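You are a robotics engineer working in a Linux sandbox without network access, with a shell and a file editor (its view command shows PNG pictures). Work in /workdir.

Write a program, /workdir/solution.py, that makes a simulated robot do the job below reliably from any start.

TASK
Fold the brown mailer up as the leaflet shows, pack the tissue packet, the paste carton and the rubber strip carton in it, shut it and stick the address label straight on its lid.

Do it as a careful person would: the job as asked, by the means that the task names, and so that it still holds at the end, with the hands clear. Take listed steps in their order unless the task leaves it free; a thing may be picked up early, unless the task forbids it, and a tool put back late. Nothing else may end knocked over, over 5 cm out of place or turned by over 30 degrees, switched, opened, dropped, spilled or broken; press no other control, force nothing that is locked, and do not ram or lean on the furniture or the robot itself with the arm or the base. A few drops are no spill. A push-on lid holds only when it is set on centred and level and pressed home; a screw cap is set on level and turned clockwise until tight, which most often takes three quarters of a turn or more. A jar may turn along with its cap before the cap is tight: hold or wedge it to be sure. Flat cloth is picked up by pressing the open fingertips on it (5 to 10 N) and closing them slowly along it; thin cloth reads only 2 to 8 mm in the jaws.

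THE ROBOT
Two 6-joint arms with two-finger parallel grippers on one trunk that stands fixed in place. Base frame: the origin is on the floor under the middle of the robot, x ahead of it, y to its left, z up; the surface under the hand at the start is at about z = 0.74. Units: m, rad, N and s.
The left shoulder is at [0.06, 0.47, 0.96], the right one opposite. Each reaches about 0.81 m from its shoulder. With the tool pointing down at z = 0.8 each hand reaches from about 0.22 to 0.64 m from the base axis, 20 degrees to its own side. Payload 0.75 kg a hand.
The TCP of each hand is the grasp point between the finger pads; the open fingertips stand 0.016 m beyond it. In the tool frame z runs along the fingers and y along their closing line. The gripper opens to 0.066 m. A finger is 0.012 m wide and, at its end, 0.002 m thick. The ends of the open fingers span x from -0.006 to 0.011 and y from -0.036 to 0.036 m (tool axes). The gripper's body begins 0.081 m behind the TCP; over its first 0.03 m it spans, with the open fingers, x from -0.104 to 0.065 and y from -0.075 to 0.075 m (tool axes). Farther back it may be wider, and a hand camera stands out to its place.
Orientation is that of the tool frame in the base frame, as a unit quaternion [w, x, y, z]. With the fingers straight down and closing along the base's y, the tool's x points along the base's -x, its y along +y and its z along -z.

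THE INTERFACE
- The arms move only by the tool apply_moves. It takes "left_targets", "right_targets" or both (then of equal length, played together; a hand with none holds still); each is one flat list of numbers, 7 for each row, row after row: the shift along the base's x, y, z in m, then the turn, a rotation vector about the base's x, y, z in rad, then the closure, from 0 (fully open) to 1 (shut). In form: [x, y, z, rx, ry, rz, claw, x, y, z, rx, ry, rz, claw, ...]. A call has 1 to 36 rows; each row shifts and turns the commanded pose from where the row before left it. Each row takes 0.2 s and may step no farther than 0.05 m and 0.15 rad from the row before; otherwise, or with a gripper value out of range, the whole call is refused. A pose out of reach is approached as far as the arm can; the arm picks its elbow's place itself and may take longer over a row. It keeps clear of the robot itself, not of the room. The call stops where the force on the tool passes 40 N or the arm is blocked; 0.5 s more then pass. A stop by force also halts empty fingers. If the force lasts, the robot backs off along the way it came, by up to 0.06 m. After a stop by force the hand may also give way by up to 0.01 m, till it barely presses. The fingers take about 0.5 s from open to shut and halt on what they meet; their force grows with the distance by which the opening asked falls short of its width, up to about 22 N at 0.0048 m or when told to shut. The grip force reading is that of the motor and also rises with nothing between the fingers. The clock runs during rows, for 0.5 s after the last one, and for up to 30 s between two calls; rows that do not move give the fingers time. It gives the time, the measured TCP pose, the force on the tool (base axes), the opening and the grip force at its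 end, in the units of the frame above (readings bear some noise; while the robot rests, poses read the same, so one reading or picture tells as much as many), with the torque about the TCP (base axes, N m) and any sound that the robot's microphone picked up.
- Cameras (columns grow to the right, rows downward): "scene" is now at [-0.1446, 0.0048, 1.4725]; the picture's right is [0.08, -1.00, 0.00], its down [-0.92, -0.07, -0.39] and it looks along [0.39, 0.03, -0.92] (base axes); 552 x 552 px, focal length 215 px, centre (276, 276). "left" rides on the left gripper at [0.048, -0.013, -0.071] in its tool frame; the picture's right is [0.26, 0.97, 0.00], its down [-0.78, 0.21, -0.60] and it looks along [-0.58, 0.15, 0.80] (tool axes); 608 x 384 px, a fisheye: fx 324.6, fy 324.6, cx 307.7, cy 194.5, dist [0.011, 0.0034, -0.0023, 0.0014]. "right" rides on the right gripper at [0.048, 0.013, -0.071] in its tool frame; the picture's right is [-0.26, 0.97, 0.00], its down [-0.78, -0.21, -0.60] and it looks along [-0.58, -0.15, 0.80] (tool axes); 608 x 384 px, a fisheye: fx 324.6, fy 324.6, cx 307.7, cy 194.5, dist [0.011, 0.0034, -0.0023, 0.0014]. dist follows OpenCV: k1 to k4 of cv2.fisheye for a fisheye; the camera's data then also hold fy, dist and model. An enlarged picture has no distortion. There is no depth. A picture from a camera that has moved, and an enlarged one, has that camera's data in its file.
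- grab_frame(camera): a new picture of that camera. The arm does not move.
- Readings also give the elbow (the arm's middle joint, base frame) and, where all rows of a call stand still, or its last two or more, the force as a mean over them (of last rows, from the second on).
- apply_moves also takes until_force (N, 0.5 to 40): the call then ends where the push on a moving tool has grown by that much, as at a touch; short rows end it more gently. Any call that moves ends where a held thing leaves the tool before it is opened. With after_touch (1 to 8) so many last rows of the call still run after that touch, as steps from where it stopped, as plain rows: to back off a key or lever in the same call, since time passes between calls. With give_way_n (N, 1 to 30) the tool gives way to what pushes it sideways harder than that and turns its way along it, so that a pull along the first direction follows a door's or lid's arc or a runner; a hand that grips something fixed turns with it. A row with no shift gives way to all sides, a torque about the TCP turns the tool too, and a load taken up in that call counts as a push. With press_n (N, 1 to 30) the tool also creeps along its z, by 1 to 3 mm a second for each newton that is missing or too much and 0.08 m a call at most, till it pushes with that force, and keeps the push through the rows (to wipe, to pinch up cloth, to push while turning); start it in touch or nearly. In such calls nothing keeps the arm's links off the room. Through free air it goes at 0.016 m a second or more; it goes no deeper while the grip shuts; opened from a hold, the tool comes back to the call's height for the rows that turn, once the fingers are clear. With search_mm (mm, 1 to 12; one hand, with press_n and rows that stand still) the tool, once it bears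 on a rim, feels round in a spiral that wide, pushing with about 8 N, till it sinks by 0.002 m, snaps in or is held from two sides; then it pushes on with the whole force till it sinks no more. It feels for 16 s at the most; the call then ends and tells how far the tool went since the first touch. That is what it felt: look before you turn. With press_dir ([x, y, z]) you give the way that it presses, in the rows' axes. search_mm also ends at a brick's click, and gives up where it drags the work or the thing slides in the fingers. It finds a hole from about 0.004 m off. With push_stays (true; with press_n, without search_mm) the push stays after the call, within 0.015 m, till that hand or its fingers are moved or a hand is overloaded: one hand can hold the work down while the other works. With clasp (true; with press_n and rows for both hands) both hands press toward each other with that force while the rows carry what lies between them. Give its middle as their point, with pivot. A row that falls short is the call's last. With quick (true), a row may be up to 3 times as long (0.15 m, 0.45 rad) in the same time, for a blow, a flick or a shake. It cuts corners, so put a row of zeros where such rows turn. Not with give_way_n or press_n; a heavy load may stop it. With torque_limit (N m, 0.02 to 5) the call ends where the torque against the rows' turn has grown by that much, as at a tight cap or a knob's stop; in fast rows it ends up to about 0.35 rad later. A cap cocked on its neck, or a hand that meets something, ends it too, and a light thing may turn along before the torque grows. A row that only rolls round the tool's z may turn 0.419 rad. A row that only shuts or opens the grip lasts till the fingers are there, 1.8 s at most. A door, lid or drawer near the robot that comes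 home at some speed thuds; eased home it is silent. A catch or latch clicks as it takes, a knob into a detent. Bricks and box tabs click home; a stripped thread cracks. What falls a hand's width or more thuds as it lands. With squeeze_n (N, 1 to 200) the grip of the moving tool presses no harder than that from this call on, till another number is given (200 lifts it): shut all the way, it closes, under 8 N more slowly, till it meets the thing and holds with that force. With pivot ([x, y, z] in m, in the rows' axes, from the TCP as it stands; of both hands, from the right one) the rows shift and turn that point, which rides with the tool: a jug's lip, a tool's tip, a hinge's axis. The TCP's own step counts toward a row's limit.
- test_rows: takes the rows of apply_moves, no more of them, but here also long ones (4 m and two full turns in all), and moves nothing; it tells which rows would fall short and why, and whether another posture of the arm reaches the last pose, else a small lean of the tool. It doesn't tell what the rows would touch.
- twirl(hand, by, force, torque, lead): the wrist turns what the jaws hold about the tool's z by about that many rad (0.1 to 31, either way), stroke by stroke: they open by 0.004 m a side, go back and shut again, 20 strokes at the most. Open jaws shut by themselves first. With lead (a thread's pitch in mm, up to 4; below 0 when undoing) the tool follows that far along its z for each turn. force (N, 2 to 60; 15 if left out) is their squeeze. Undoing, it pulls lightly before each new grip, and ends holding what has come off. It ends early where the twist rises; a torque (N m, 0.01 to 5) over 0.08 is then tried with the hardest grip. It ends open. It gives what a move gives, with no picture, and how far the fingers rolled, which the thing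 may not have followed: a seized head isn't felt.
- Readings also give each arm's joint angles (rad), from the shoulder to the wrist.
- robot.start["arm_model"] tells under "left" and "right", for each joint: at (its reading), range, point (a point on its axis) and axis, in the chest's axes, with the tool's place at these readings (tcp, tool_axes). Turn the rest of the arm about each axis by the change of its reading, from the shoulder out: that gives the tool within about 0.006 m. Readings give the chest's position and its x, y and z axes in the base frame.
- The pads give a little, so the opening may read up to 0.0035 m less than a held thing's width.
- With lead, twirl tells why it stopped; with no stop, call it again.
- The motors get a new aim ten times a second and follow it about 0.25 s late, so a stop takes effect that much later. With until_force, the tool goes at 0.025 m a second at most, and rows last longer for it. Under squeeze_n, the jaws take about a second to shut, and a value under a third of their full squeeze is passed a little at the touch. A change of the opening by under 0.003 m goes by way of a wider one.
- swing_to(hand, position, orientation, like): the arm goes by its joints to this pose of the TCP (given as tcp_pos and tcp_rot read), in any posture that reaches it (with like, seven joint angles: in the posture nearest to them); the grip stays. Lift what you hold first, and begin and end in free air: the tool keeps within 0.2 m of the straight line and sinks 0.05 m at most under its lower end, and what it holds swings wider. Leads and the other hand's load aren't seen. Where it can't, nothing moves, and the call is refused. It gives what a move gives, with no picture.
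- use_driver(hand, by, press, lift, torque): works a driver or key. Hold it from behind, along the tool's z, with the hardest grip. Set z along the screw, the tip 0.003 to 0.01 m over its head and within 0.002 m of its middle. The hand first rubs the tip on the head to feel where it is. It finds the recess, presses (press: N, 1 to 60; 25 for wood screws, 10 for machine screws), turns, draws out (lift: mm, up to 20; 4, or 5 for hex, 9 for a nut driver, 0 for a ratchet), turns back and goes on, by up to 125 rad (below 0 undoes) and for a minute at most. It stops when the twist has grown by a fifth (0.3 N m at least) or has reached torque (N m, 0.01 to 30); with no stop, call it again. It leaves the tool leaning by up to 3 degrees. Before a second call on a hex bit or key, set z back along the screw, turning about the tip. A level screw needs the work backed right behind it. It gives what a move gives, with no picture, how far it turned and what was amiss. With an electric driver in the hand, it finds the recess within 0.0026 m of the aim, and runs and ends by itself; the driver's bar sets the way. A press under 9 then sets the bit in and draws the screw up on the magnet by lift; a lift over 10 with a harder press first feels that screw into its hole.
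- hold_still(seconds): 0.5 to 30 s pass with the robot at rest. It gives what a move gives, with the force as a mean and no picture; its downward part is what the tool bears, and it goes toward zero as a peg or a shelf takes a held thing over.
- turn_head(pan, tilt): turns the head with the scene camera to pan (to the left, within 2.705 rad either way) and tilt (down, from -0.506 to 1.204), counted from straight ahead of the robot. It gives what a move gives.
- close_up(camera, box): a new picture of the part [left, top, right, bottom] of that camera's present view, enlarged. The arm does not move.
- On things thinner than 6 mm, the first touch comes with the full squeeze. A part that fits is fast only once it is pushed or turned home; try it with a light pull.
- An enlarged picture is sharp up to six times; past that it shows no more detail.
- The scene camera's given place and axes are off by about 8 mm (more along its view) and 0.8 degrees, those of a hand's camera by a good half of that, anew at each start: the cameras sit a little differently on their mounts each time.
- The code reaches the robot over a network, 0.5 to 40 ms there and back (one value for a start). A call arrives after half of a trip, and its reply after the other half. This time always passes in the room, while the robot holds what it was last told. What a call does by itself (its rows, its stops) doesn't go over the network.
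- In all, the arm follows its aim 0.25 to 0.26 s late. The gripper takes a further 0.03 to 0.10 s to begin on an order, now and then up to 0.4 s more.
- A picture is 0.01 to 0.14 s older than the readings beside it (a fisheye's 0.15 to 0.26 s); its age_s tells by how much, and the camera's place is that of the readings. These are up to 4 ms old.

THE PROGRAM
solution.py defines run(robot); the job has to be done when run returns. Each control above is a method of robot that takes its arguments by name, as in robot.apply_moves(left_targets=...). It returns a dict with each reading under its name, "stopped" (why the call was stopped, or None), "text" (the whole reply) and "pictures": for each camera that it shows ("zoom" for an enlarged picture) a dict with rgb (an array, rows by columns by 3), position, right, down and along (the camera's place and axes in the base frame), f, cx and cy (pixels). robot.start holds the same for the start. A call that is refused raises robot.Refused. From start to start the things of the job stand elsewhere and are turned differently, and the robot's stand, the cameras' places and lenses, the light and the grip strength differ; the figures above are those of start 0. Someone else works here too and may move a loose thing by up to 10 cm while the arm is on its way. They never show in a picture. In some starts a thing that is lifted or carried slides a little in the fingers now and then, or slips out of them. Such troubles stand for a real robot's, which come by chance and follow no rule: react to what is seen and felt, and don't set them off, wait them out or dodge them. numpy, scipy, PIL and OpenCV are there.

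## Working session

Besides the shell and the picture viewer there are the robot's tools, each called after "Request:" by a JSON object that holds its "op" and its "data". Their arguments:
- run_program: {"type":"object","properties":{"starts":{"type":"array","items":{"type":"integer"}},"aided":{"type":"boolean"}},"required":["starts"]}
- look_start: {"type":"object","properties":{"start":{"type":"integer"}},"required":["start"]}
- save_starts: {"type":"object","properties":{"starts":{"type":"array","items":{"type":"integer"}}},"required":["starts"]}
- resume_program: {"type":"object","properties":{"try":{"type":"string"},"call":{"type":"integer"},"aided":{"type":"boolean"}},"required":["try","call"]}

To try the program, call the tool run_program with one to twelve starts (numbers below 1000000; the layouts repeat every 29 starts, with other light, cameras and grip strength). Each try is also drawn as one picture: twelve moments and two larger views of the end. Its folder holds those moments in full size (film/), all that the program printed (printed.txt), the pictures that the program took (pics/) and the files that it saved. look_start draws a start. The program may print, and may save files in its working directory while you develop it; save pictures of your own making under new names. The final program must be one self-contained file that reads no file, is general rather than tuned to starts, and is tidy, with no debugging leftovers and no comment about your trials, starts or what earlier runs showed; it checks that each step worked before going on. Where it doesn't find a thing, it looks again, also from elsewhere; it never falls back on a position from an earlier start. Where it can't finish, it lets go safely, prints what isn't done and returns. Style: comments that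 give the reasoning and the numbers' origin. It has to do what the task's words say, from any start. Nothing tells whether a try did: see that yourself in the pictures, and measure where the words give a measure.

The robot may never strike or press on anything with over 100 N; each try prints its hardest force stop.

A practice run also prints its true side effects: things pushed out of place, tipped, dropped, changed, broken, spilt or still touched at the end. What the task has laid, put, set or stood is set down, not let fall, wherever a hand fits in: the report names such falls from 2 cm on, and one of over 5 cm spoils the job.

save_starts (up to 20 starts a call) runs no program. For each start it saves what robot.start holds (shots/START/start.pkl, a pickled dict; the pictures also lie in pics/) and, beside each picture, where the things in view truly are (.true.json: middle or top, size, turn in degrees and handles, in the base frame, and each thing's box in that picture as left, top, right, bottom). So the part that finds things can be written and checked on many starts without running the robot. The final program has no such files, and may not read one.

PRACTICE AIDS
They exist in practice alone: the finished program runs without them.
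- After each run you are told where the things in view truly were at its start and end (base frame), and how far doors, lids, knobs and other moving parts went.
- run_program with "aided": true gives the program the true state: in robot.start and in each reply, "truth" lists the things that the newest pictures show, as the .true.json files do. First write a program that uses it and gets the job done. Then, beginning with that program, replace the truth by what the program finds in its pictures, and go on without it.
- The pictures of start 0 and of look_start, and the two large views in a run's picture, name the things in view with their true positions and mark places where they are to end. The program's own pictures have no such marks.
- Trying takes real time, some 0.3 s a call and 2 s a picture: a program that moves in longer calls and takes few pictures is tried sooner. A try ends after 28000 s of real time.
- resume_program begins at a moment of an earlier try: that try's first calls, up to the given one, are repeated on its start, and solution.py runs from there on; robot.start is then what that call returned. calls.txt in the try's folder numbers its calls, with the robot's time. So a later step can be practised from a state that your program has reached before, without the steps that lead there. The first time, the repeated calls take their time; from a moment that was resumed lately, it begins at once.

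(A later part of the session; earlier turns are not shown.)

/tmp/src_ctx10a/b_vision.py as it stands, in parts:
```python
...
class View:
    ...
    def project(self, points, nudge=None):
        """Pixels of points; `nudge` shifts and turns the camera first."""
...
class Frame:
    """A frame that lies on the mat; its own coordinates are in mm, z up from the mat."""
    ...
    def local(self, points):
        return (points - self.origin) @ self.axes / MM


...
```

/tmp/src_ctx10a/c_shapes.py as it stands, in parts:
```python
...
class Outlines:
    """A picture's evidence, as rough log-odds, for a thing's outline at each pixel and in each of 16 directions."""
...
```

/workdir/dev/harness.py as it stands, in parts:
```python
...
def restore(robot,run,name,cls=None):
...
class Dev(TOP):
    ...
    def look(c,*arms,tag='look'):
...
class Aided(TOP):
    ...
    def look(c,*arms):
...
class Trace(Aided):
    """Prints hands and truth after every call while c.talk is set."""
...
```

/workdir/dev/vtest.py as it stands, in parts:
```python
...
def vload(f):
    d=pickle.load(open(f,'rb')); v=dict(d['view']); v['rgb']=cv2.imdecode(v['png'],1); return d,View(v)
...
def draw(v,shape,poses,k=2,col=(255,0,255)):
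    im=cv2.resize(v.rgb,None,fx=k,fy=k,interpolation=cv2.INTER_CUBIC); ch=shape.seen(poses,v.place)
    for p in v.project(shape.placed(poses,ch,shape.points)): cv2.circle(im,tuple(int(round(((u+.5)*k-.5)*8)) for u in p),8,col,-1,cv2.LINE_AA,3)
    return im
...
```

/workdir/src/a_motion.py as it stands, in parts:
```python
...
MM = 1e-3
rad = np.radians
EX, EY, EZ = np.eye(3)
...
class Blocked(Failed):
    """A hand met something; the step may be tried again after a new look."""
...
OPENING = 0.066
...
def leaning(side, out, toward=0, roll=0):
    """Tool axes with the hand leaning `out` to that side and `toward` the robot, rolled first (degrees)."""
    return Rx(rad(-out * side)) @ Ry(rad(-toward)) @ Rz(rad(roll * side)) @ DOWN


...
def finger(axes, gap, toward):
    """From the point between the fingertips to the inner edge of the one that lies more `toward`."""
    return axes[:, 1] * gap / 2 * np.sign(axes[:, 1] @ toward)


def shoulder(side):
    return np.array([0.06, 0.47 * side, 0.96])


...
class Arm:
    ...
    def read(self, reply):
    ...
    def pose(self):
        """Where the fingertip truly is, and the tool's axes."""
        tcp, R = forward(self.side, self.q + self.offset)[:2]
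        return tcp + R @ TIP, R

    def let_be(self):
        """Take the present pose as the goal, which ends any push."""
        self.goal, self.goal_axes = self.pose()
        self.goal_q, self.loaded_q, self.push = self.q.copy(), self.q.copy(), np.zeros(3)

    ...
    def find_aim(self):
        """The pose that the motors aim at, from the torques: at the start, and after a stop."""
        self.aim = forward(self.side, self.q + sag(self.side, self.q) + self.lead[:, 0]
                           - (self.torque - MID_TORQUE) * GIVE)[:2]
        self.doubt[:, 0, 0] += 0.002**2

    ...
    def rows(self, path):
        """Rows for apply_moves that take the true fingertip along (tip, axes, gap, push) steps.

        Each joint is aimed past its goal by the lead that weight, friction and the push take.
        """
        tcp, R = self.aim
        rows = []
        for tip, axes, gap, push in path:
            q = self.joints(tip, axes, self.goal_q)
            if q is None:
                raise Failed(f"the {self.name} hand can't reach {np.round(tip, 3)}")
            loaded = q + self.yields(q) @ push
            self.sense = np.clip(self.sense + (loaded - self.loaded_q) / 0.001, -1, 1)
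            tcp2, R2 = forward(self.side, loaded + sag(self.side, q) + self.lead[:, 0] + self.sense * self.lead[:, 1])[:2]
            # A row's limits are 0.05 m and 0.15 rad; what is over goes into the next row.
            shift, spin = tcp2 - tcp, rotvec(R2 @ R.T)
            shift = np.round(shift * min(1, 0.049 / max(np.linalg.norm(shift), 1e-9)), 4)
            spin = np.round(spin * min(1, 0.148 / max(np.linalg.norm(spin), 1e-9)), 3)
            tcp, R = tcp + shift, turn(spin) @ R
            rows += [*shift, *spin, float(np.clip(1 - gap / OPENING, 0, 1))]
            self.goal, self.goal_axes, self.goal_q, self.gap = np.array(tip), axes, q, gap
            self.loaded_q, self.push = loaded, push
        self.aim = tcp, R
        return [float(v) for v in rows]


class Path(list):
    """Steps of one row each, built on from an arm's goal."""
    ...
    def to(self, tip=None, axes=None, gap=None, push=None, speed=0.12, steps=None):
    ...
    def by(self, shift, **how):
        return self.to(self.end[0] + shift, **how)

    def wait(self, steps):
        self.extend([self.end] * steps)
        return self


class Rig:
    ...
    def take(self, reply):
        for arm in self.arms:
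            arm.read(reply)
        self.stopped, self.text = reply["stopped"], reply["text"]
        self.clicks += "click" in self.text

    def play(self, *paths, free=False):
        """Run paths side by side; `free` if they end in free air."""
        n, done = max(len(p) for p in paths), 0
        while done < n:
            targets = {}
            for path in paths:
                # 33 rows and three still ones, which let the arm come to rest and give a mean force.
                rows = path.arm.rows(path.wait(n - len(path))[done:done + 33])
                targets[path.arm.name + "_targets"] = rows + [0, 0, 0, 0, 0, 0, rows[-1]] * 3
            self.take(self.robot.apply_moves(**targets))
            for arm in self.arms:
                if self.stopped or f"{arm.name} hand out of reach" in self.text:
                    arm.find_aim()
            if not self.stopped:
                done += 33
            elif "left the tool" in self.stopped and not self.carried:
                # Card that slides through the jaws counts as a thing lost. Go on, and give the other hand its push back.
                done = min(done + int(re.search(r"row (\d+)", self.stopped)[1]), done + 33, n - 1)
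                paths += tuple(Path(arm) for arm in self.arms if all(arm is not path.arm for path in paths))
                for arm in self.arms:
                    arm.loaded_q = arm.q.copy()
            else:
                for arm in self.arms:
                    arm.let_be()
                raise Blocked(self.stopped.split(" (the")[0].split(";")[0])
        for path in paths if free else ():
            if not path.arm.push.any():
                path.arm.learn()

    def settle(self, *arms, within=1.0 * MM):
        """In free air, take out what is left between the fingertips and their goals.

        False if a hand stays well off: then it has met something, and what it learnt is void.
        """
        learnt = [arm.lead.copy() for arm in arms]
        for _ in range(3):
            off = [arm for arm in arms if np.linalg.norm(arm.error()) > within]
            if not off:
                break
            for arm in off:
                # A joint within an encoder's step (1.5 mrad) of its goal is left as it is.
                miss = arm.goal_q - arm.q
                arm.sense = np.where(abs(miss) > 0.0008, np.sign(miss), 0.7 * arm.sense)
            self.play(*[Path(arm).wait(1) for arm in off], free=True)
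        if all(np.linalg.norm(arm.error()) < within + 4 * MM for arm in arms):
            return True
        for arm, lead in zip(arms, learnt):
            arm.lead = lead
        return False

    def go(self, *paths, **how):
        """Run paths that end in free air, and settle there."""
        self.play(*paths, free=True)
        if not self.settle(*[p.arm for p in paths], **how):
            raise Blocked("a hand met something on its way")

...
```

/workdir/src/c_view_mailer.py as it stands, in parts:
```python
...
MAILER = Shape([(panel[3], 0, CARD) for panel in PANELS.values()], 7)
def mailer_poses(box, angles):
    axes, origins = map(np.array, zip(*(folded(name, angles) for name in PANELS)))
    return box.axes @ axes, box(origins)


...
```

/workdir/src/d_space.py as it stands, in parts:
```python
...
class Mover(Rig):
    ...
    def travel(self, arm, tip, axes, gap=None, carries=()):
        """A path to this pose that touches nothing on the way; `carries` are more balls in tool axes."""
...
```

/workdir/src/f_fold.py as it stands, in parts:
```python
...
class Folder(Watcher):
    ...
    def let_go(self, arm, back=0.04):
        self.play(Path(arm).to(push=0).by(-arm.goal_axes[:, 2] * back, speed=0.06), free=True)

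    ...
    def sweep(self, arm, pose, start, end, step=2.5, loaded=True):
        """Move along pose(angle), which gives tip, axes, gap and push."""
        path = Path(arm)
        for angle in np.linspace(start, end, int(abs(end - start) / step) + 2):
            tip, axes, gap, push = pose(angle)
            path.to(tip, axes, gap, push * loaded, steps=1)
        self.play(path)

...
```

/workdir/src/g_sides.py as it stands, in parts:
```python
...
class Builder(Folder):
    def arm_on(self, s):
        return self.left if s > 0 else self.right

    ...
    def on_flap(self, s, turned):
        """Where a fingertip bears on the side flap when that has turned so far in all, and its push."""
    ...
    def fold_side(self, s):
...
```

Request:
{"op": "resume_program", "data": {"try": "082_start10", "call": 200, "aided": true}}

```text
start 10: the program ran to its end; ended at 665 s after 36 calls; force stops 0; side effects: none; picture: runs/084_start10/film.png
truly, at the start (base frame, m): brown mailer middle [0.34, 0.085, 0.75], turned -90.0 degrees; tissue packet middle [0.499, 0.337, 0.757], turned 123.0 degrees; brown mailer inside top [0.344, 0.085, 0.752], turned -90.0 degrees; paste carton middle [0.306, 0.474, 0.758], turned 6.0 degrees; rubber strip carton middle [0.41, 0.38, 0.757], turned 12.0 degrees; address label middle [0.41, -0.235, 0.824], turned -90.0 degrees; brown mailer left inner wall middle [0.341, 0.272, 0.75], turned to -0.0 degrees (shut 90.0, open 0.0); brown mailer left wall top middle [0.341, 0.24, 0.75], turned to -0.0 degrees (shut 90.0, open 0.0); brown mailer right front ear middle [0.264, -0.024, 0.75], turned to -0.0 degrees (shut 90.0, open 0.0); brown mailer left outer wall middle [0.341, 0.208, 0.75], turned to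 0.0 degrees (shut 90.0, open 0.0); brown mailer right outer wall middle [0.339, -0.037, 0.75], turned to 0.0 degrees (shut 90.0, open 0.0); brown mailer right wall top middle [0.339, -0.069, 0.75], turned to -0.0 degrees (shut 90.0, open 0.0); brown mailer left back ear middle [0.416, 0.195, 0.75], turned to 0.0 degrees (shut 90.0, open 0.0); brown mailer right inner wall middle [0.338, -0.101, 0.75], turned to -0.0 degrees (shut 90.0, open 0.0); brown mailer front wall middle [0.264, 0.086, 0.75], turned to 0.0 degrees (shut 90.0, open 0.0); brown mailer right back ear middle [0.414, -0.026, 0.75], turned to 0.0 degrees (shut 90.0, open 0.0)
truly, at the end (base frame, m): brown mailer middle [0.391, 0.091, 0.75], turned -89.0 degrees; tissue packet middle [0.501, 0.411, 0.757], turned -90.0 degrees; brown mailer inside top [0.395, 0.091, 0.752], turned -89.0 degrees; paste carton middle [0.306, 0.474, 0.758], turned 6.0 degrees; rubber strip carton middle [0.41, 0.38, 0.757], turned 12.0 degrees; address label middle [0.41, -0.235, 0.824], turned -90.0 degrees; bare wing panel middle [0.389, -0.545, 0.753], turned 90.0 degrees; bare tail panel middle [0.39, -0.62, 0.753], turned -90.0 degrees; brown mailer left lid wing middle [0.443, 0.194, 0.854], turned to 13.1 degrees (shut 90.0, open 0.0); brown mailer left wall top middle [0.39, 0.181, 0.808], turned to 91.7 degrees (shut 90.0, open 0.0); label feeder middle [0.47, -0.236, 0.786], turned -90.0 degrees; brown mailer left front ear middle [0.362, 0.181, 0.778], turned to 89.4 degrees (shut 90.0, open 0.0); brown mailer left outer wall middle [0.39, 0.184, 0.78], turned to 89.5 degrees (shut 90.0, open 0.0); brown mailer left inner wall middle [0.39, 0.177, 0.78], turned to 87.6 degrees (shut 90.0, open 0.0); ring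 weight middle [0.52, -0.56, 0.75], turned -90.0 degrees; brown mailer left back ear middle [0.42, 0.181, 0.78], turned to 89.3 degrees (shut 90.0, open 0.0)
truly, parts that move: brown mailer left inner wall turns from 90 (shut) to 0 (open) degrees: -0 at the start, -0 to 116.3 on the way, 87.6 at the end; brown mailer left wall top turns from 90 (shut) to 0 (open) degrees: -0 at the start, -0 to 91.7 on the way, 91.7 at the end; brown mailer right front ear turns from 90 (shut) to 0 (open) degrees: -0 at the start, -0 to 91.2 on the way, 91.1 at the end; brown mailer left outer wall turns from 90 (shut) to 0 (open) degrees: 0 at the start, -0.5 to 90.4 on the way, 89.5 at the end; brown mailer right outer wall turns from 90 (shut) to 0 (open) degrees: 0 at the start, 0 to 0.7 on the way, 0.7 at the end; brown mailer right wall top turns from 90 (shut) to 0 (open) degrees: -0 at the start, -0 to 0.1 on the way, 0.1 at the end; brown mailer left back ear turns from 90 (shut) to 0 (open) degrees: 0 at the start, 0 to 90 on the way, 89.3 at the end; brown mailer right inner wall turns from 90 (shut) to 0 (open) degrees: -0 at the start, -0 to -0 on the way, -0 at the end
 L216 F=91 lo=49 (395 83 -0)  q0.61
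    222 R at [-47 -48 44] aim-q [-6 -3 -12] est-aim [-3 2 -7] F [1 -3 15] lead [5 -5 -8 -15 3 21]
    223 R at [-47 -47 44] aim-q [-6 -4 -12] est-aim [-2 2 -7] F [1 -2 15] lead [5 -5 -8 -15 3 21]
223 l[12 89 22] w14 F[-4 0 -1]  F=89 lfe=89 lbe=89 lo=89 lt=73 li=101 lw=13 rfe=91 rbe=79 B=83 box[1 2 0]
    224 R at [-47 -47 44] aim-q [-6 -4 -12] est-aim [-3 2 -7] F [1 -3 15] lead [5 -5 -8 -15 3 21]
224 l[12 89 22] w13 F[-4 0 -1] 
    225 R at [-48 -47 44] aim-q [-6 -4 -12] est-aim [-3 2 -7] F [0 -3 15] lead [5 -5 -8 -15 3 21]
225 l[9 91 20] w12 F[2 -3 -2]  lt=61 li=116 box[0 3 1]
    226 R at [-48 -47 44] aim-q [-6 -4 -12] est-aim [-1 4 -5] F [-2 -6 15] lead [5 -5 -8 -15 3 21]
226 l[11 91 23] w12 F[3 -5 -4]  lt=64 li=114
    227 R at [-48 -46 44] aim-q [-5 -5 -12] est-aim [-2 2 -7] F [-1 -2 16] lead [5 -5 -8 -15 3 21]
227 l[12 92 25] w11 F[4 -6 -5] 
   SOUND 228 heard: click
    228 R at [-48 -46 44] aim-q [-6 -5 -12] est-aim [-2 3 -6] F [0 -2 15] lead [5 -5 -8 -15 3 21]
228 l[12 93 24] w9 F[1 -1 -10]  lt=80 li=100
    229 R at [-48 -46 44] aim-q [-5 -5 -12] est-aim [-1 3 -5] F [0 -1 15] lead [5 -5 -8 -15 3 21]
229 l[-9 92 75] w29 F[1 -3 -3] 
    230 R at [-48 -46 44] aim-q [-5 -5 -12] est-aim [-2 3 -5] F [0 -2 15] lead [5 -5 -8 -15 3 21]
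230 l[0 89 68] w0 F[-3 1 2] 
    231 R at [-48 -46 44] aim-q [-5 -5 -12] est-aim [-2 3 -6] F [0 -2 15] lead [5 -5 -8 -15 3 21]
231 l[0 86 70] w0 F[3 0 -1] 
    232 R at [-48 -46 44] aim-q [-5 -5 -12] est-aim [-1 3 -4] F [1 0 14] lead [5 -5 -8 -15 3 21]
232 l[-3 87 56] w0 F[-3 3 -7]  lt=92 li=88
    233 R at [-48 -46 44] aim-q [-5 -5 -12] est-aim [-3 3 -5] F [1 -2 15] lead [5 -5 -8 -15 3 21]
233 l[-6 87 80] w0 F[-3 2 1] 
    234 R at [-48 -46 44] aim-q [-5 -5 -12] est-aim [-2 3 -5] F [1 -1 15] lead [5 -5 -8 -15 3 21]
234 l[-130 347 219] w0 F[0 0 7]  rw=-3
    235 R at [-46 -65 77] aim-q [4 3 27] est-aim [0 4 7] F [8 12 -7] lead [5 -5 -8 -15 3 21]
235 r[-46 -65 77] w30 F[-1 -4 0]  box[-1 4 1]
    236 R at [-120 -518 221] aim-q [-4 -1 7] est-aim [3 -3 -1] F [12 1 1] lead [3 -2 -5 -21 8 22]
236 r[-120 -518 221] w30 F[-1 5 0]
```

```bash
cd /workdir && python3 - <<'EOF'
f='src/a_motion.py'
s=open(f).read()
i=s.index('            self.take(self.robot.apply_moves(**targets))'); j=s.index('        for path in paths if free')
s=s[:i]+'''            self.take(self.robot.apply_moves(**targets))
            for arm in self.arms:
                if f"{arm.name} hand out of reach" in self.text:
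                    arm.find_aim()
            why = self.stopped
            if not why:
                done += 33
                continue
            row = re.search(r"row (\\d+)", why)
            done = min(done + min(int(row[1]) if row else 1, 33), n) - 1
            self.regain({path.arm: path[done][2] for path in paths})
            if "left the tool" not in why or self.carried:
                for arm in self.arms:
                    arm.let_be()
                raise Blocked(why.split(" (the")[0].split(";")[0])
            # Card that slides through the jaws counts as a thing lost. Go on, and give the other hand its push back.
            paths += tuple(Path(arm) for arm in self.arms if all(arm is not path.arm for path in paths))
            done = min(done + 1, n - 1)
'''+s[j:]
s=s.replace('''    def settle(self''','''    def regain(self, gaps):
        """A stop resets the aims of both arms; that shows in the torques once they have been given rows again."""
        for arm in self.arms:
            arm.gap = gaps.get(arm, arm.gap)
        self.take(self.robot.apply_moves(**{arm.name + "_targets": [0, 0, 0, 0, 0, 0, closure(arm.gap)] * 3 for arm in self.arms}))
        for arm in self.arms:
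            arm.find_aim()
            arm.loaded_q = arm.q.copy()

    def settle(self''')
s=s.replace("float(np.clip(1 - gap / OPENING, 0, 1))]","closure(gap)]")
s=s.replace('''def shoulder(side):''','''def closure(gap):
    return float(np.clip(1 - gap / OPENING, 0, 1))


def shoulder(side):''')
open(f,'w').write(s)
EOF
cat > dev/e1.py <<'EOF'
class T(Trace):
    def stand_back(c,a):
        if a is c.right: Trace.stand_back(c,a)
    def over_flap(self, s, turned):
        B, out = self.box, np.interp(turned, [175, 240, 268], [21, -2, 5])
        axes = B.axes @ leaning(s, out, np.interp(turned, [170, 250], [12, 30]))
        at, push = self.on_flap(s, turned)
        gap = max(0, np.interp(turned, [160, 180], [100, 95.5]) - at[1] * s) / np.cos(rad(out)) * MM * (turned > 100)
        return B(at) - finger(axes, gap, -EY * s), axes, gap, B.axes @ push
    def roll_side(c,s):
        B,hand=c.box,c.arm_on(s)
        roll, start = lambda turned: c.over_flap(s, turned), c.angles[hand.name + " outer"] - 20
        tip, axes = roll(start)[:2]
        c.go(c.travel(hand, tip + B.axes @ [0, 0.022 * s, 0.04], axes, 0).by(B.axes @ [0, -0.012 * s, -0.035]).to(tip), within=0.003)
        c.talk=1
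        c.sweep(hand, roll, start, 205, 4)
        c.sweep(hand, roll, 205, 268, 4)
        c.seat_tab(s); c.talk=0
    def seat_tab(self, s):
        B, hand = self.box, self.arm_on(s)
        tilt = lambda out: B.axes @ leaning(s, out, 30)
        self.clicks = 0
        self.play(Path(hand).to(gap=0).wait(3))
        for _ in range(5):
            at=hand.pose()[0]
            if hand.width < 0.011:
                self.play(Path(hand).to(at, gap=hand.width-0.0005, push=0).wait(3))
                if self.clicks: break
                self.play(Path(hand).to(axes=tilt(6),steps=3).to(gap=0).wait(3))
                self.play(Path(hand).to(hand.pose()[0], push=-EZ * 8).to(axes=tilt(-8), steps=6).wait(2))
            else:
                self.play(Path(hand).to(at, gap=hand.width+0.002, push=0).wait(2).to(B(5,B.local(at)[1],12),tilt(-5),steps=4).wait(1))
                self.play(Path(hand).to(gap=0).wait(3))
                self.play(Path(hand).to(axes=tilt(6),steps=5).wait(2))
            if self.clicks:
                break
        self.angles.update({f"{hand.name} {part}": 90 for part in ("outer", "top", "inner")})
        self.play(Path(hand).to(push=0).to(B(5, 89.5 * s, 22), B.axes @ leaning(s, 0, 30), 0.03).wait(2).to(B(-12, 89.5 * s, 72)), free=True)
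        self.talk=0
        self.go(Path(hand).to(B(0, 87 * s, 70), B.axes @ leaning(s, 8, 22), 0))
        self.play(Path(hand).to(B(0, 87 * s, 62), speed=0.02).to(push=-EZ * 12).wait(2))
        self.let_go(hand, 0.02)
def run(robot):
    c=restore(robot,'082_start10','ears',T); c.robot.strict=False
    c.fold_side(1); c.look()
    if c.clicks: c.fold_side(-1); c.look()
EOF
./build.sh dev/e1.py
```

```text
(no output)
```

Request:
{"op": "resume_program", "data": {"try": "082_start10", "call": 200, "aided": true}}

```text
start 10: the program ran to its end; ended at 688 s after 52 calls; force stops 0; side effects: none; picture: runs/085_start10/film.png
truly, at the start (base frame, m): brown mailer middle [0.34, 0.085, 0.75], turned -90.0 degrees; tissue packet middle [0.499, 0.337, 0.757], turned 123.0 degrees; brown mailer inside top [0.344, 0.085, 0.752], turned -90.0 degrees; paste carton middle [0.306, 0.474, 0.758], turned 6.0 degrees; rubber strip carton middle [0.41, 0.38, 0.757], turned 12.0 degrees; address label middle [0.41, -0.235, 0.824], turned -90.0 degrees; brown mailer left inner wall middle [0.341, 0.272, 0.75], turned to -0.0 degrees (shut 90.0, open 0.0); brown mailer left wall top middle [0.341, 0.24, 0.75], turned to -0.0 degrees (shut 90.0, open 0.0); brown mailer right front ear middle [0.264, -0.024, 0.75], turned to -0.0 degrees (shut 90.0, open 0.0); brown mailer left outer wall middle [0.341, 0.208, 0.75], turned to 0.0 degrees (shut 90.0, open 0.0); brown mailer right outer wall middle [0.339, -0.037, 0.75], turned to 0.0 degrees (shut 90.0, open 0.0); brown mailer right wall top middle [0.339, -0.069, 0.75], turned to -0.0 degrees (shut 90.0, open 0.0); brown mailer left back ear middle [0.416, 0.195, 0.75], turned to 0.0 degrees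 (shut 90.0, open 0.0); brown mailer right inner wall middle [0.338, -0.101, 0.75], turned to -0.0 degrees (shut 90.0, open 0.0); brown mailer front wall middle [0.264, 0.086, 0.75], turned to 0.0 degrees (shut 90.0, open 0.0); brown mailer right back ear middle [0.414, -0.026, 0.75], turned to 0.0 degrees (shut 90.0, open 0.0)
truly, at the end (base frame, m): brown mailer middle [0.392, 0.088, 0.75], turned -89.0 degrees; tissue packet middle [0.501, 0.411, 0.757], turned -90.0 degrees; brown mailer inside top [0.396, 0.088, 0.752], turned -89.0 degrees; paste carton middle [0.306, 0.474, 0.758], turned 6.0 degrees; rubber strip carton middle [0.41, 0.38, 0.757], turned 12.0 degrees; address label middle [0.41, -0.235, 0.824], turned -90.0 degrees; bare wing panel middle [0.389, -0.545, 0.753], turned 90.0 degrees; brown mailer left wall top middle [0.39, 0.217, 0.8], turned to 42.9 degrees (shut 90.0, open 0.0); bare tail panel middle [0.39, -0.62, 0.753], turned -90.0 degrees; brown mailer left inner wall middle [0.39, 0.19, 0.811], turned to 69.2 degrees (shut 90.0, open 0.0); brown mailer left lid wing middle [0.452, 0.192, 0.853], turned to 13.1 degrees (shut 90.0, open 0.0); brown mailer left outer wall middle [0.39, 0.2, 0.773], turned to 51.9 degrees (shut 90.0, open 0.0); brown mailer left front ear middle [0.362, 0.178, 0.779], turned to 89.3 degrees (shut 90.0, open 0.0); label feeder middle [0.47, -0.235, 0.786], turned -90.0 degrees; ring weight middle [0.52, -0.56, 0.75], turned -90.0 degrees; brown mailer left back ear middle [0.423, 0.181, 0.781], turned to 82.9 degrees (shut 90.0, open 0.0)
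truly, parts that move: brown mailer left inner wall turns from 90 (shut) to 0 (open) degrees: -0 at the start, -0 to 116.1 on the way, 69.2 at the end; brown mailer left wall top turns from 90 (shut) to 0 (open) degrees: -0 at the start, -0 to 76.2 on the way, 42.9 at the end; brown mailer right front ear turns from 90 (shut) to 0 (open) degrees: -0 at the start, -0 to 91.2 on the way, 91.1 at the end; brown mailer left outer wall turns from 90 (shut) to 0 (open) degrees: 0 at the start, 0 to 90.5 on the way, 51.9 at the end; brown mailer right outer wall turns from 90 (shut) to 0 (open) degrees: 0 at the start, 0 to 0.7 on the way, 0.7 at the end; brown mailer right wall top turns from 90 (shut) to 0 (open) degrees: -0 at the start, -0 to 0.1 on the way, 0.1 at the end; brown mailer left back ear turns from 90 (shut) to 0 (open) degrees: 0 at the start, 0 to 90.2 on the way, 82.9 at the end; brown mailer right inner wall turns from 90 (shut) to 0 (open) degrees: -0 at the start, -0 to -0 on the way, -0 at the end
 L216 F=92 lo=44 li=4 (396 79 0)  q0.59
221 l[5 78 38] w44 F[1 0 -1]  F=90 lfe=92 lbe=89 lo=88 lt=67 li=56 lw=13 rfe=91 rbe=79 B=77 box[1 3 1]
   STOP 222 row 19 (left hand): the held thing left the tool; the comma
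224 l[7 91 18] w15 F[-1 -1 -1]  lfe=89 lt=63 li=111
225 l[6 92 18] w8 F[1 -2 0]  lo=90 lt=66 li=114 B=80
226 l[6 92 18] w9 F[-4 2 1]  B=77
227 l[6 92 18] w9 F[3 -2 -2] 
228 l[6 94 17] w9 F[2 0 -4]  lt=71 li=110
229 l[5 93 18] w10 F[4 -2 0]  lt=68 li=112 B=79
230 l[5 93 17] w9 F[3 -1 -1]  lt=64 li=115
231 l[5 94 17] w9 F[1 0 -4]  F=88 lt=72 li=108
232 l[5 94 17] w10 F[3 -1 1]  box[1 5 1]
233 l[4 94 16] w9 F[0 0 -1]  lt=64 li=116
234 l[5 95 15] w9 F[3 -1 -5]  lt=73 li=108
235 l[5 94 15] w10 F[3 -1 2] 
236 l[4 94 15] w9 F[4 -2 -3]  lt=66 li=114 box[0 6 1]
237 l[4 96 14] w9 F[-1 1 -3]  lt=75 li=106
238 l[4 95 14] w10 F[2 -1 2] 
239 l[3 95 14] w9 F[-2 2 0]  lt=65 li=115
240 l[4 96 14] w9 F[1 0 -5]  lt=76 li=104 B=82
241 l[-13 90 72] w30 F[3 -2 -1]  lt=71 li=108 B=77 box[-1 6 2]
 L251 F=87 lfe=99/89 lbe=89/83 lo=52 lt=42 li=68 (395 84 0)
```

```bash
cd /workdir && cat > /tmp/v2.py <<'EOF'
exec(open('/workdir/dev/vtest.py').read().split("if __name__")[0])
ims=[]
for f in ('082_start0/d_255','082_start7/d_053','082_start0/d_154'):
    d,v=vload(glob.glob(f'/workdir/runs/{f}_look.pkl')[0]); im=draw(v,MAILER,mailer_poses(Frame(*d['box']),d['angles']),1)
    for x,z in((0.177,0.89),):
        for y in np.arange(-.3,.3,.01): cv2.circle(im,tuple(int(u) for u in v.project(np.array([x,y,z]))),2,(0,255,255),-1)
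    o=Outlines(v,True); im[(o.fine[0]==0)&(o.fine[4]==0)&(np.indices(im.shape[:2]).sum(0)%6==0)]=(255,0,0)
    ims.append(cv2.resize(im,(520,520),interpolation=cv2.INTER_AREA))
Image.fromarray(np.hstack(ims)).save('/workdir/my/a.png')
EOF
python3 /tmp/v2.py
```

```text
(no output)
```

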